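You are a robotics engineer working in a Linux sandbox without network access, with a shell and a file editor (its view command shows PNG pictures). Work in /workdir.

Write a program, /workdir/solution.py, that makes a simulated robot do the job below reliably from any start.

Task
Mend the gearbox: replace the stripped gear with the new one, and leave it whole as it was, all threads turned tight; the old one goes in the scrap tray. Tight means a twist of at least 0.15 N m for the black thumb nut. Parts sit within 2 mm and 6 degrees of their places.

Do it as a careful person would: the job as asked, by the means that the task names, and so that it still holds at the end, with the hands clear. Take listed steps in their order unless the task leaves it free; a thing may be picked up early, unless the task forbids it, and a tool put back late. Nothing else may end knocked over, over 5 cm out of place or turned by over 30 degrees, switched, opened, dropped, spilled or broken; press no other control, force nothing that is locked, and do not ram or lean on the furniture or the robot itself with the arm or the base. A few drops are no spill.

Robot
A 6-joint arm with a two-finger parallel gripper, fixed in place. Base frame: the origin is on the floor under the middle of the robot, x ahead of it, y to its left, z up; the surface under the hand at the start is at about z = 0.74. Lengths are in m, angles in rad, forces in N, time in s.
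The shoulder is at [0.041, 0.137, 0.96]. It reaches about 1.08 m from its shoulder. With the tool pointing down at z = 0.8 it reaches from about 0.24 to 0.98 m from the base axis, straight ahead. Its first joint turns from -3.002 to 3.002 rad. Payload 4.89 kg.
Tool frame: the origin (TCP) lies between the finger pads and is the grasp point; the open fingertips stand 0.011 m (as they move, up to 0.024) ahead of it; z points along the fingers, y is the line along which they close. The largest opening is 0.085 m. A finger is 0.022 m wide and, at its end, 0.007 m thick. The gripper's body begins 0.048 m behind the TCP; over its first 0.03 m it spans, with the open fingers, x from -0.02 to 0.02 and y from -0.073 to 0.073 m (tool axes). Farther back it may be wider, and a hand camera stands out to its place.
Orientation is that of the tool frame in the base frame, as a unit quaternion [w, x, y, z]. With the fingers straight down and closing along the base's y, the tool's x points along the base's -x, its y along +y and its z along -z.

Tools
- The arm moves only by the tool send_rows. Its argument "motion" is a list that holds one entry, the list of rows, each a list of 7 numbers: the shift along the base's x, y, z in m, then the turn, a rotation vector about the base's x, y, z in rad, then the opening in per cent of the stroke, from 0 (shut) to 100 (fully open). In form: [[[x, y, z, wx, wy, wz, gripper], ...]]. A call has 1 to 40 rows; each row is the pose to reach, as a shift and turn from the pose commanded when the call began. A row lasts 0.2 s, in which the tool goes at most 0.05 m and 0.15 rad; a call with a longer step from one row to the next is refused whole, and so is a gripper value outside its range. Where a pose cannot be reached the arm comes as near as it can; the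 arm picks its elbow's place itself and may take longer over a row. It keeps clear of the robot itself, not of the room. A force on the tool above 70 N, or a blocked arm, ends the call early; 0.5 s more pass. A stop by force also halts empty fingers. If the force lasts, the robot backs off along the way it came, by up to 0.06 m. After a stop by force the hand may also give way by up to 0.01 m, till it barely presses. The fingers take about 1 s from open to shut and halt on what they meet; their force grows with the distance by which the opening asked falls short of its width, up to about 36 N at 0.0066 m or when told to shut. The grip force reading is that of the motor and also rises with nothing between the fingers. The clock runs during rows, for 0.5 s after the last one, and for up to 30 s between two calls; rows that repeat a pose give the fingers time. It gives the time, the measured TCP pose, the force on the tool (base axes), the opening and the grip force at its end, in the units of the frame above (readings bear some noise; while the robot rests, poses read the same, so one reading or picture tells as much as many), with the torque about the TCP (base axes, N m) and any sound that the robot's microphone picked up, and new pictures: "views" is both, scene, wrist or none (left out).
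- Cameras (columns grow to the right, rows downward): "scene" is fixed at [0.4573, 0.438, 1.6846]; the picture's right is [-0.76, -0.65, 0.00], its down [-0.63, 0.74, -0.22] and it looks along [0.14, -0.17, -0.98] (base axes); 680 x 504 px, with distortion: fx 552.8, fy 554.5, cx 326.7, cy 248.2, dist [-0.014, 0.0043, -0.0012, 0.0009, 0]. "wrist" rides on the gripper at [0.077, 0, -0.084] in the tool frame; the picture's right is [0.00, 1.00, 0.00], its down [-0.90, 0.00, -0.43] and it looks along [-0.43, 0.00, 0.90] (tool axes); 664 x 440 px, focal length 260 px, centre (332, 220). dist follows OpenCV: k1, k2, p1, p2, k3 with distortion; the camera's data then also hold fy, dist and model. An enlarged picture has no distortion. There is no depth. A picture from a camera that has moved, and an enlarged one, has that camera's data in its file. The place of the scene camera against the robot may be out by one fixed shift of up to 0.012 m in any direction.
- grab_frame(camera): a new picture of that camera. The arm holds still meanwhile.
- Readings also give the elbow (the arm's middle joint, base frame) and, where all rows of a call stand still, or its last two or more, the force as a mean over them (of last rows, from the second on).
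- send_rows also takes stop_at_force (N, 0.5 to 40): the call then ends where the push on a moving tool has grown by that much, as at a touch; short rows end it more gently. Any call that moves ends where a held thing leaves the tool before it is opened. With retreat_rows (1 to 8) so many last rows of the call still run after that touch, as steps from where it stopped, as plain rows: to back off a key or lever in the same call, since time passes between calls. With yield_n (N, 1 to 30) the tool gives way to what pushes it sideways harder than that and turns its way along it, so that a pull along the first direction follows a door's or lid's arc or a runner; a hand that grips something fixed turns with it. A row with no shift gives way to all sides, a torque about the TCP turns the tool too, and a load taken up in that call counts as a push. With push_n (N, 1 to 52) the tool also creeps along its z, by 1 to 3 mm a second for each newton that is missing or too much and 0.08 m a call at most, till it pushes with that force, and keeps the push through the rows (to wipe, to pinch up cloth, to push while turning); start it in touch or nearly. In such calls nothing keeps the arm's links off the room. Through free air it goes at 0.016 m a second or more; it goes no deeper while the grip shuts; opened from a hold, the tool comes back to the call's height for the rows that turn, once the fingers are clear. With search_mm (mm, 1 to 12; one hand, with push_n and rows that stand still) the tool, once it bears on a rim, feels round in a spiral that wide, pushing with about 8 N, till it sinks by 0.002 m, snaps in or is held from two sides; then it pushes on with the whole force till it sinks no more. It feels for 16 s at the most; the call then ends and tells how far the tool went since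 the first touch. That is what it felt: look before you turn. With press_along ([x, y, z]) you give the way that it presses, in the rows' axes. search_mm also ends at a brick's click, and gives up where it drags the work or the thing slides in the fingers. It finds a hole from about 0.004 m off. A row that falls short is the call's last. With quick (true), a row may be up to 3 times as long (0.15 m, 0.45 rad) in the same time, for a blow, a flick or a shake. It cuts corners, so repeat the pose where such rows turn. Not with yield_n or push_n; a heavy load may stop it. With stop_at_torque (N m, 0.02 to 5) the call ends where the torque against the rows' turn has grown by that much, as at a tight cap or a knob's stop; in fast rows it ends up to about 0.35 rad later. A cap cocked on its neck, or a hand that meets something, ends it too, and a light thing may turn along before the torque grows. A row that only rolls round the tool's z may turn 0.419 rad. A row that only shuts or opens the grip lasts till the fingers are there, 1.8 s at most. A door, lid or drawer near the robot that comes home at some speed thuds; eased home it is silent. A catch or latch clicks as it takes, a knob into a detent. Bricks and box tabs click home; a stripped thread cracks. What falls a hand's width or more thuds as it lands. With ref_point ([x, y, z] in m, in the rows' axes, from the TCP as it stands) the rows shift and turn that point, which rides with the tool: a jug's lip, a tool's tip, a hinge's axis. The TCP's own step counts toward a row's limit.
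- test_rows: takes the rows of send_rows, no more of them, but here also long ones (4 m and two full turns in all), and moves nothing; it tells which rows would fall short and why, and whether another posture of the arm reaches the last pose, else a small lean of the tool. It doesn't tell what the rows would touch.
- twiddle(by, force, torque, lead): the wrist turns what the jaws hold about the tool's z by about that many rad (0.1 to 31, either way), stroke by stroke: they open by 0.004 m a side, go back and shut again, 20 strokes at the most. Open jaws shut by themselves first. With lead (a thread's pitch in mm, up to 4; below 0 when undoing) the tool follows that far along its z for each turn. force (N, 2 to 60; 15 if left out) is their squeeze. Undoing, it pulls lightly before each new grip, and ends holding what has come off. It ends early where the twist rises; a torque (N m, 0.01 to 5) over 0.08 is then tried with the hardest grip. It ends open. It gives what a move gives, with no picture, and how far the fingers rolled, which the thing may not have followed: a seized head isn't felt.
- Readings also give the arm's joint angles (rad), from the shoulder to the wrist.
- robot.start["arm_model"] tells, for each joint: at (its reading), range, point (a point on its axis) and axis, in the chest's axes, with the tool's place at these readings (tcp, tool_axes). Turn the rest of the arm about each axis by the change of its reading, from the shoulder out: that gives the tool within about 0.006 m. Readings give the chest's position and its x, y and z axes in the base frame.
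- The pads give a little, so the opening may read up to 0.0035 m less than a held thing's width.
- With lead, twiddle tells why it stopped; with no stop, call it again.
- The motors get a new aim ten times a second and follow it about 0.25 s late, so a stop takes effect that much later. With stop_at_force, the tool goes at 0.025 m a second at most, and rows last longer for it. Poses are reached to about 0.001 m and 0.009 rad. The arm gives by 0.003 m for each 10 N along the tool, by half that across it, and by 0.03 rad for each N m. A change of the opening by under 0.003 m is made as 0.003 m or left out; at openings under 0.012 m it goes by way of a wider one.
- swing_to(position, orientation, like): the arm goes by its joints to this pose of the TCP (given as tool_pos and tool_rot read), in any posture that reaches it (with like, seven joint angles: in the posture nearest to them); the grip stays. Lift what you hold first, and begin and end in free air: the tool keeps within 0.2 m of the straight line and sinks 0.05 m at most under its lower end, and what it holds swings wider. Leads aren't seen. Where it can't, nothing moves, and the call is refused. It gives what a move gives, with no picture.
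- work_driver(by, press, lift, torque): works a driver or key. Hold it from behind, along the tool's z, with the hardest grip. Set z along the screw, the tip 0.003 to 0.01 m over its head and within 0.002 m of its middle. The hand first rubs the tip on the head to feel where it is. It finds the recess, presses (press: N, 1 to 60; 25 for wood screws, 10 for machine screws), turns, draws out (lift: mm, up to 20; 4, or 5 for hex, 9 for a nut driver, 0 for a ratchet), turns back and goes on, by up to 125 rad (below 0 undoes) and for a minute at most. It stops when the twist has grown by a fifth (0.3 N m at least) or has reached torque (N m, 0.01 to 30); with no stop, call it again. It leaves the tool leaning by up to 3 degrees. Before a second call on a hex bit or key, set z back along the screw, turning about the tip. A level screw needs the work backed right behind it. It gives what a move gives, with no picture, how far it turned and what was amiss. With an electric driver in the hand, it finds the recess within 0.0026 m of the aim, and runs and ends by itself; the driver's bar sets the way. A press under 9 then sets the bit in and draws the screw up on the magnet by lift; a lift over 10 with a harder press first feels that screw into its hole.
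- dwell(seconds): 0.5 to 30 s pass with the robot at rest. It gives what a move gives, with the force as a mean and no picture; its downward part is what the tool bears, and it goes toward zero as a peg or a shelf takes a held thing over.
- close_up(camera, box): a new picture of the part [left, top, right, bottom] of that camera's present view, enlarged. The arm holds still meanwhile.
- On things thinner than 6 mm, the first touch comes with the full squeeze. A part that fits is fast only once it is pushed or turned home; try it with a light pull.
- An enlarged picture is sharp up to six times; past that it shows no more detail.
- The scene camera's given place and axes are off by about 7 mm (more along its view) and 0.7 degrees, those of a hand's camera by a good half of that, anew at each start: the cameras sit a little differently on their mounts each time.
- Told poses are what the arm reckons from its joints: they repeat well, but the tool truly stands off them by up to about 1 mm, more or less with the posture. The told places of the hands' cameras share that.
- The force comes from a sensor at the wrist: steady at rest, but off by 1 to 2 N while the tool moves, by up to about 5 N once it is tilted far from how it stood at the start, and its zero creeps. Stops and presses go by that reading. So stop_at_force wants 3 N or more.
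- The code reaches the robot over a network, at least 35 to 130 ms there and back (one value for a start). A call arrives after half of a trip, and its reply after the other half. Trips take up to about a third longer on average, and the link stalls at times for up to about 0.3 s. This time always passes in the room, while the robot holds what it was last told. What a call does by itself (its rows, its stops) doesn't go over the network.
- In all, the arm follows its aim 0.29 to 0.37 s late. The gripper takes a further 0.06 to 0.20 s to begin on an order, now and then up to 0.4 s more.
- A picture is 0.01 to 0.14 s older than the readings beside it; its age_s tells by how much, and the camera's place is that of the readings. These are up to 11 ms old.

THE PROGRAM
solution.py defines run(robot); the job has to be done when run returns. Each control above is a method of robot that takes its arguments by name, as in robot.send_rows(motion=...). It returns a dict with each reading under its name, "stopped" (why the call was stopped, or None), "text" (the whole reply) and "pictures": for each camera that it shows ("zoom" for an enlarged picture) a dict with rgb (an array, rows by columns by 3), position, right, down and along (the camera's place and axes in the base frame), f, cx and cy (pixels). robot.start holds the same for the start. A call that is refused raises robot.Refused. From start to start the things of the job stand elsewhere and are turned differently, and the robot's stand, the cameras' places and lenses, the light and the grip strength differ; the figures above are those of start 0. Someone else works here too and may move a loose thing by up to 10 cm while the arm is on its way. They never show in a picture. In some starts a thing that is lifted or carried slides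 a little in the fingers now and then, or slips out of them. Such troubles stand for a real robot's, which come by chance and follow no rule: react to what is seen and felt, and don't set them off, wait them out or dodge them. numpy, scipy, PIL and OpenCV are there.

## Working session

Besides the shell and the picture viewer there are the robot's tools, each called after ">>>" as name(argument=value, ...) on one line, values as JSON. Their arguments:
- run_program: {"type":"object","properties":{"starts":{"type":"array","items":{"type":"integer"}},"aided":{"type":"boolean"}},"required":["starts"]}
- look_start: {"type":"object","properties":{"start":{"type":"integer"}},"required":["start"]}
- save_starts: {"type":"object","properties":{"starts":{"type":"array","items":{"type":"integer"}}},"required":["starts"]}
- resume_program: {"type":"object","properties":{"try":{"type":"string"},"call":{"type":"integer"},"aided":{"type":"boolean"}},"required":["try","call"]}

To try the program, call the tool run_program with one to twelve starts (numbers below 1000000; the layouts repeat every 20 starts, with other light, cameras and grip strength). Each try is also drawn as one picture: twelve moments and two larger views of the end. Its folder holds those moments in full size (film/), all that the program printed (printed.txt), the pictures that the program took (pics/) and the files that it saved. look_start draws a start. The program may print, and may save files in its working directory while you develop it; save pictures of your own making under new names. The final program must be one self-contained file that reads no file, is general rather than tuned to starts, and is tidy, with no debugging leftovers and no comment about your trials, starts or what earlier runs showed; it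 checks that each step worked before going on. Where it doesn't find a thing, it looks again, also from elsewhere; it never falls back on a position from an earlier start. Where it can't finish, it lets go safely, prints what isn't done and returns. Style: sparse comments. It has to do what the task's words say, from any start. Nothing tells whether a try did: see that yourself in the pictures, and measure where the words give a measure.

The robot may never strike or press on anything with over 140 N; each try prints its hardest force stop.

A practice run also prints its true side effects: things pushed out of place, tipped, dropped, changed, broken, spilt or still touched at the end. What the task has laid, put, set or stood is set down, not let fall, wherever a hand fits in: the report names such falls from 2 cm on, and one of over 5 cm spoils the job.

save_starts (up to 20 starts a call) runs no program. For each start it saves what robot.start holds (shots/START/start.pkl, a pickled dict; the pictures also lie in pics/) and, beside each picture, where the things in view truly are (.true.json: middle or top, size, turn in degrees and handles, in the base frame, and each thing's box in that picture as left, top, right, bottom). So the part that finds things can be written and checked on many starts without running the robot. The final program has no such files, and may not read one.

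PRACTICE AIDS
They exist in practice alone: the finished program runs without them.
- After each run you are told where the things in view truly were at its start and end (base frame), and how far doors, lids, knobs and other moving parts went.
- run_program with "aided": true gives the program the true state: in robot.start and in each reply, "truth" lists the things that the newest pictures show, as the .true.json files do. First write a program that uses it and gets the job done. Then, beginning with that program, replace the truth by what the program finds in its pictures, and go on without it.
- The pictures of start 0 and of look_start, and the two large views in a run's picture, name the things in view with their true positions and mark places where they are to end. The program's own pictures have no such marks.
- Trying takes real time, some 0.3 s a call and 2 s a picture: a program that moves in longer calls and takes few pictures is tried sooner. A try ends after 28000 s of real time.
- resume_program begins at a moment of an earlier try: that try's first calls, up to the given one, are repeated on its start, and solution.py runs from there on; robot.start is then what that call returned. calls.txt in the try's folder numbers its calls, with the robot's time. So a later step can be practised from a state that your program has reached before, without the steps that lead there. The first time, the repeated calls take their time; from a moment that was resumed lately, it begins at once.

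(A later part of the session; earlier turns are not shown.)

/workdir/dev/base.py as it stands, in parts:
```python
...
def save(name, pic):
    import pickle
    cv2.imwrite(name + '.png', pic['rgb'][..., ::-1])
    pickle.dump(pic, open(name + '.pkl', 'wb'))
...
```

```bash
cd /workdir && ls runs/039_start120/pics/*.png | wc -l && python - <<'E'
import glob,json
from PIL import Image, ImageDraw
fs=sorted(glob.glob('runs/039_start120/pics/*_zoom.png'))
fs=[f for f in fs if 375<=int(f.split('/')[-1][:3])<=486]
print(len(fs))
W,H=266,176
im=Image.new('RGB',(W*6,H*((len(fs)+5)//6)))
for i,f in enumerate(fs):
    p=Image.open(f).convert('RGB').resize((W,H)); ImageDraw.Draw(p).text((3,3),f.split('/')[-1][:3],fill='yellow')
    im.paste(p,(W*(i%6),H*(i//6)))
im.save('/tmp/m120.png')
E
```

```text
124
42
```

View /tmp/m120.png

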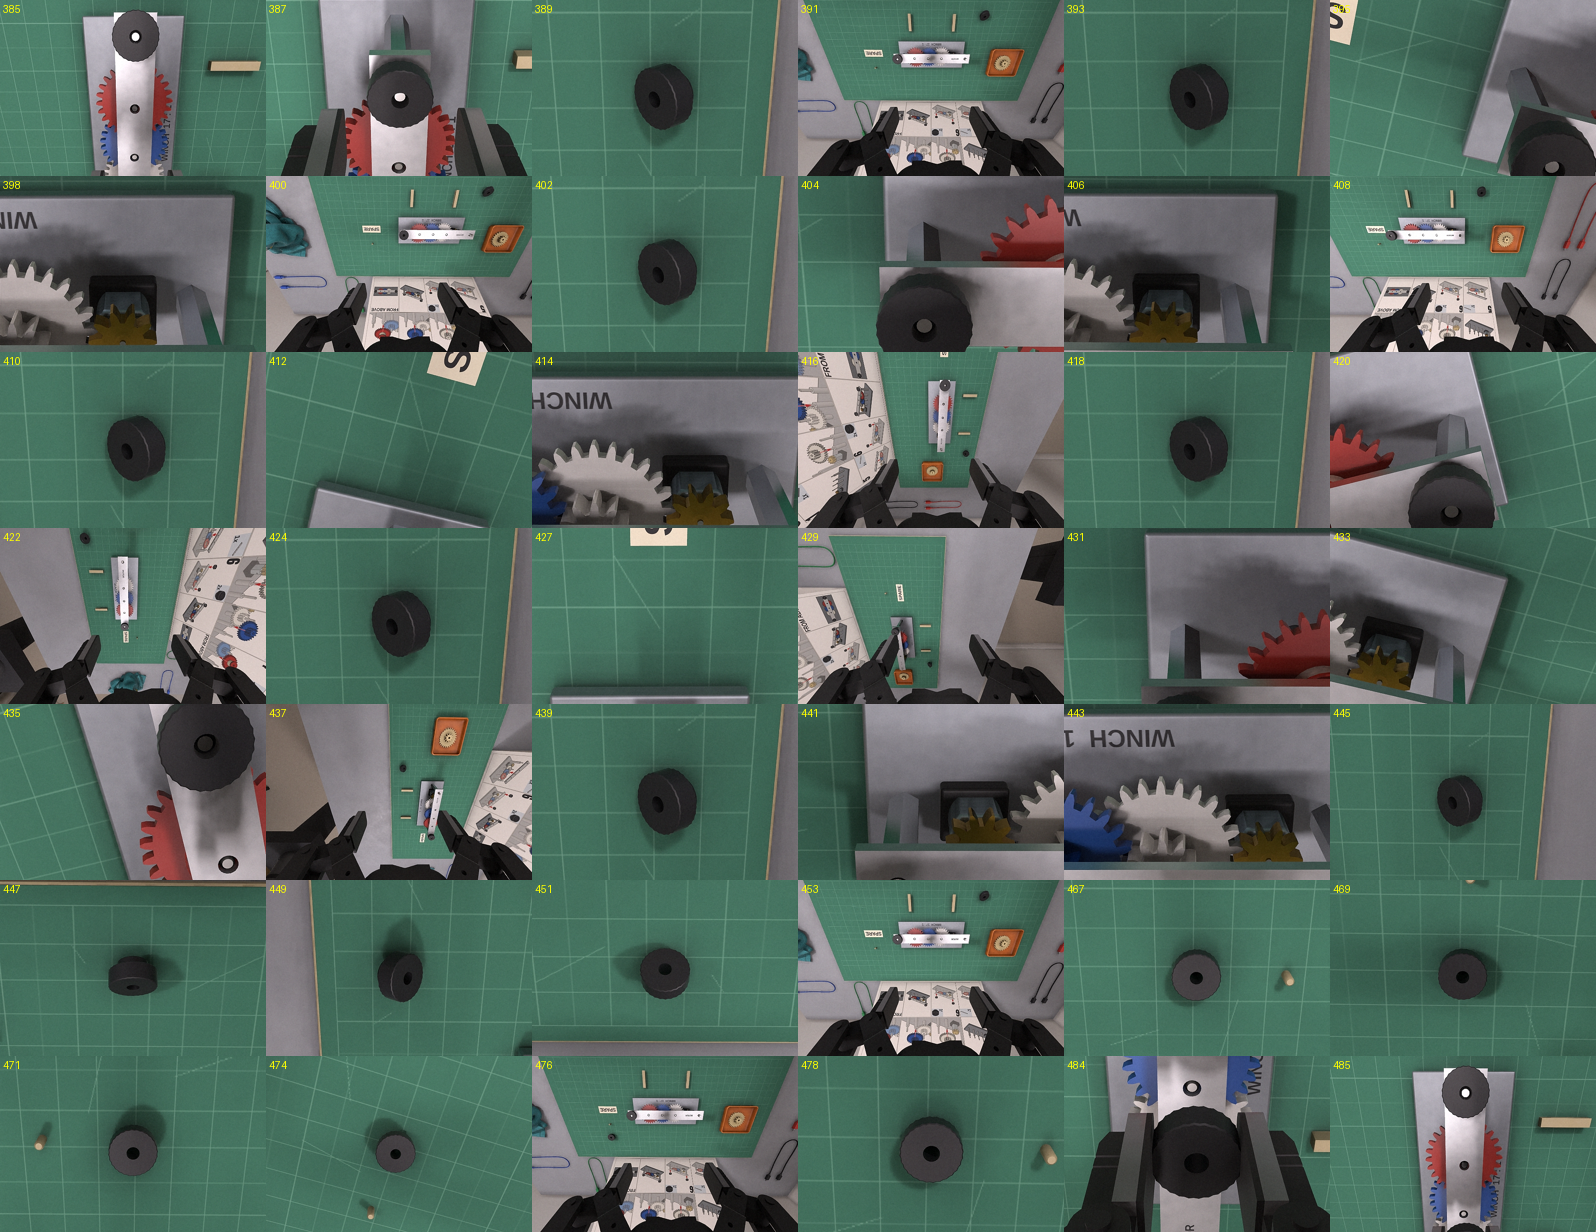

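```bash
cd /workdir && awk '$2>195 && $2<240' runs/039_start120/calls.txt | tr '\n' ';'; python - <<'E'
import glob,json
from PIL import Image, ImageDraw
fs=sorted(glob.glob('runs/039_start120/pics/*_zoom.png'))
print([f.split('/')[-1][:3] for f in fs[:40]])
fs=fs[10:22]
W,H=398,264
im=Image.new('RGB',(W*4,H*((len(fs)+3)//4)))
for i,f in enumerate(fs):
    p=Image.open(f).convert('RGB').resize((W,H)); ImageDraw.Draw(p).text((3,3),f.split('/')[-1][:3],fill='yellow')
    im.paste(p,(W*(i%4),H*(i//4)))
im.save('/tmp/m120b.png')
E
```

```text
97 195.6 s send_rows;98 197.2 s send_rows;99 198.8 s send_rows;100 202.3 s send_rows;101 202.3 s close_up;102 203.2 s send_rows;103 207.8 s send_rows;104 210.7 s send_rows;105 211.9 s send_rows;106 214.5 s send_rows;107 216.7 s send_rows;108 216.8 s close_up;109 219.3 s send_rows;110 219.4 s close_up;111 221.3 s send_rows;112 221.3 s close_up;113 222.2 s send_rows;114 224.6 s send_rows;115 226.0 s send_rows;116 228.5 s send_rows;117 229.9 s send_rows;118 229.9 s close_up;119 230.8 s send_rows;120 235.4 s send_rows;121 237.6 s send_rows;122 238.8 s send_rows;['003', '006', '008', '010', '013', '015', '017', '020', '026', '029', '031', '074', '082', '085', '087', '126', '135', '137', '139', '146', '154', '156', '158', '165', '173', '175', '177', '184', '191', '194', '196', '206', '213', '215', '217', '225', '227', '229', '231', '234']
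```

View /tmp/m120b.png

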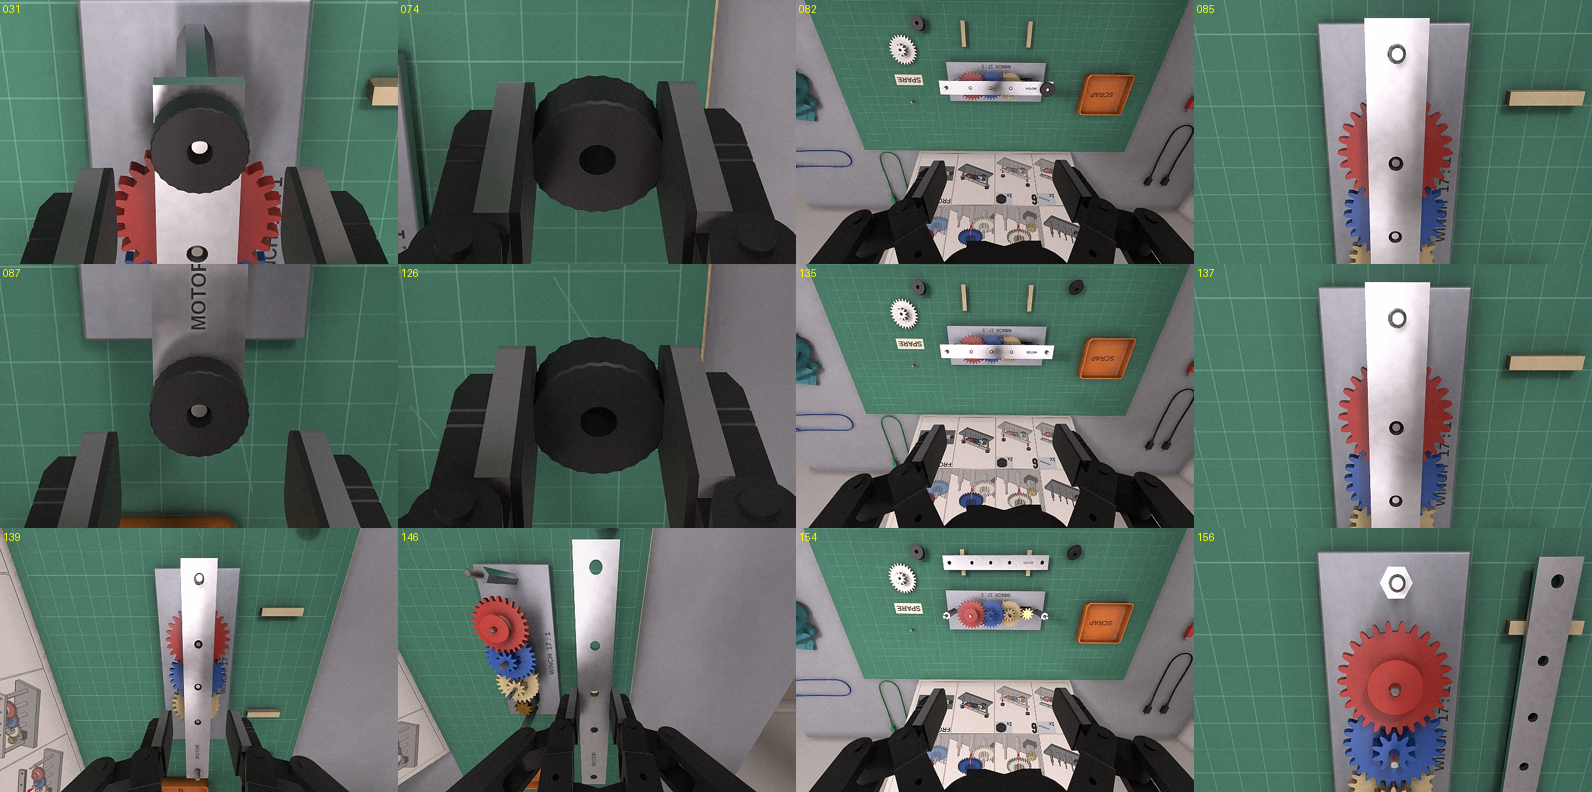

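```bash
cd /workdir && python - <<'E'
import glob
from PIL import Image, ImageDraw
ds=sorted(glob.glob('runs/038_start*')+glob.glob('runs/039_start*'),key=lambda d:int(d.split('start')[1]))
W,H=400,200
im=Image.new('RGB',(W*4,H*5))
for i,d in enumerate(ds):
    f=sorted(glob.glob(d+'/pics/*_zoom.png'))[-1]
    p=Image.open(f).convert('RGB'); w,h=p.size
    p=p.crop((int(.28*w),int(.12*h),int(.92*w),int(.12*h+.32*w))).resize((W,H),Image.LANCZOS)
    ImageDraw.Draw(p).text((3,3),d.split('start')[1],fill='yellow')
    im.paste(p,(W*(i%4),H*(i//4)))
im.save('/tmp/ends.png')
E
cmp solution.py runs/039_start124/solution.py && cmp solution.py runs/038_start85/solution.py && echo same; grep -l slipped runs/03[89]_start*/printed.txt | wc -l; cat runs/03[89]_start*/printed.txt | grep -c slipped; cat runs/03[89]_start*/printed.txt | grep -o "at 0\.[0-9]*" | sort | sed -n '1p;$p'
```

```text
same
6
9
at 0.29
at 0.41
```

View /tmp/ends.png

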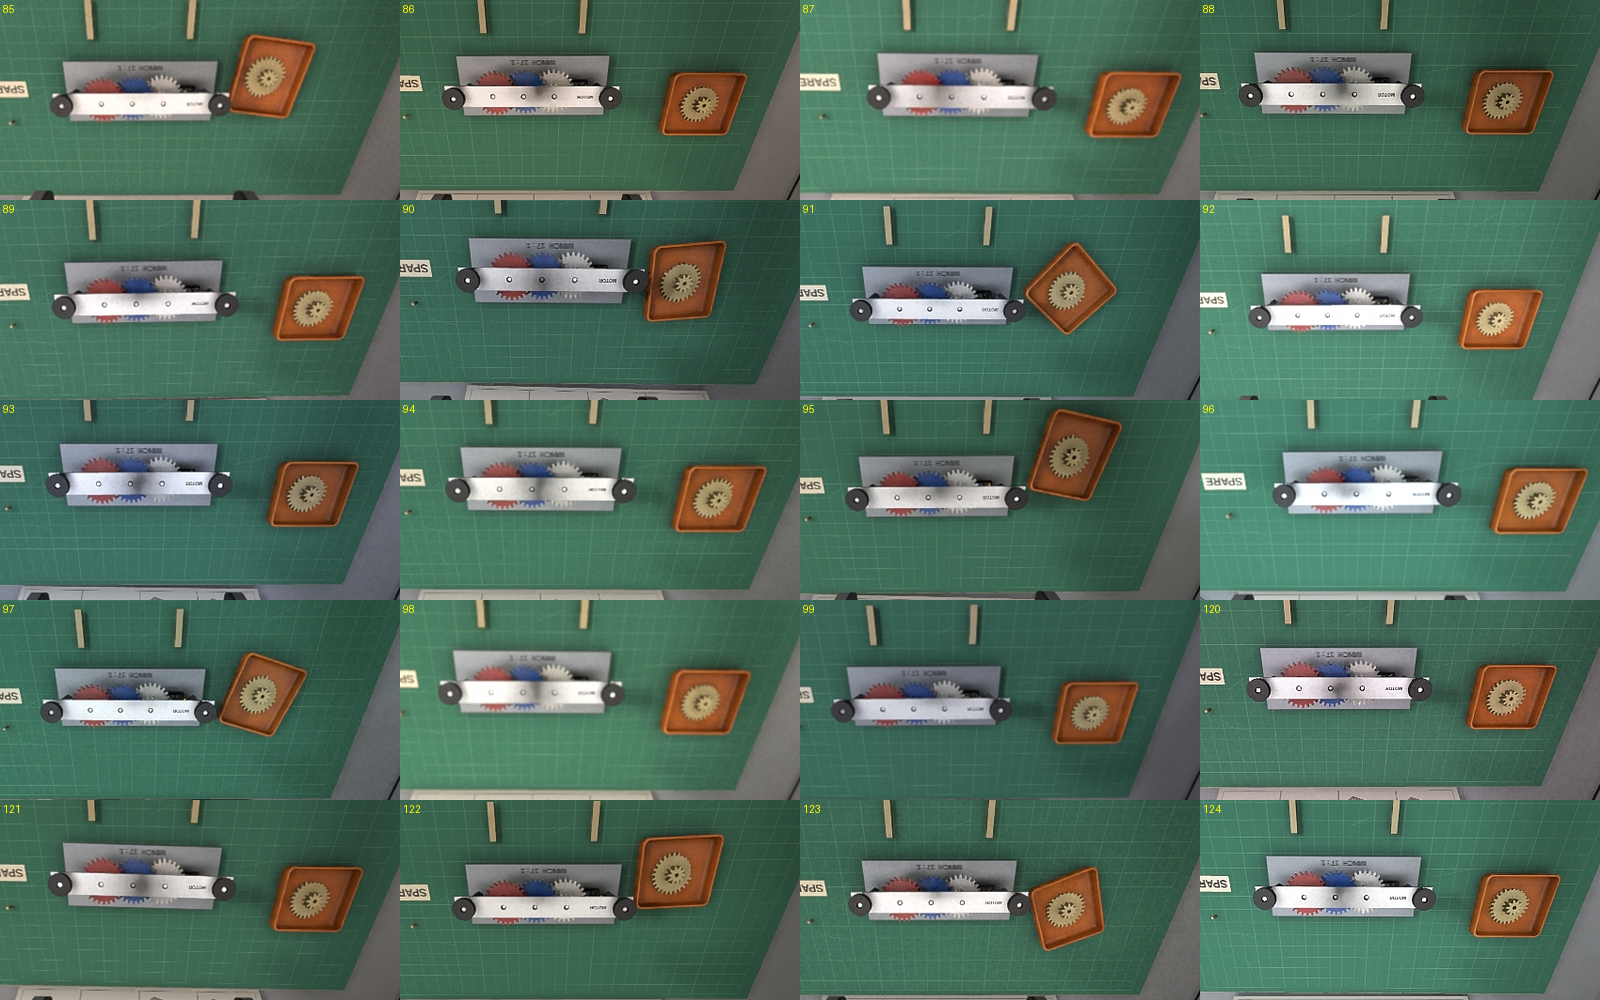

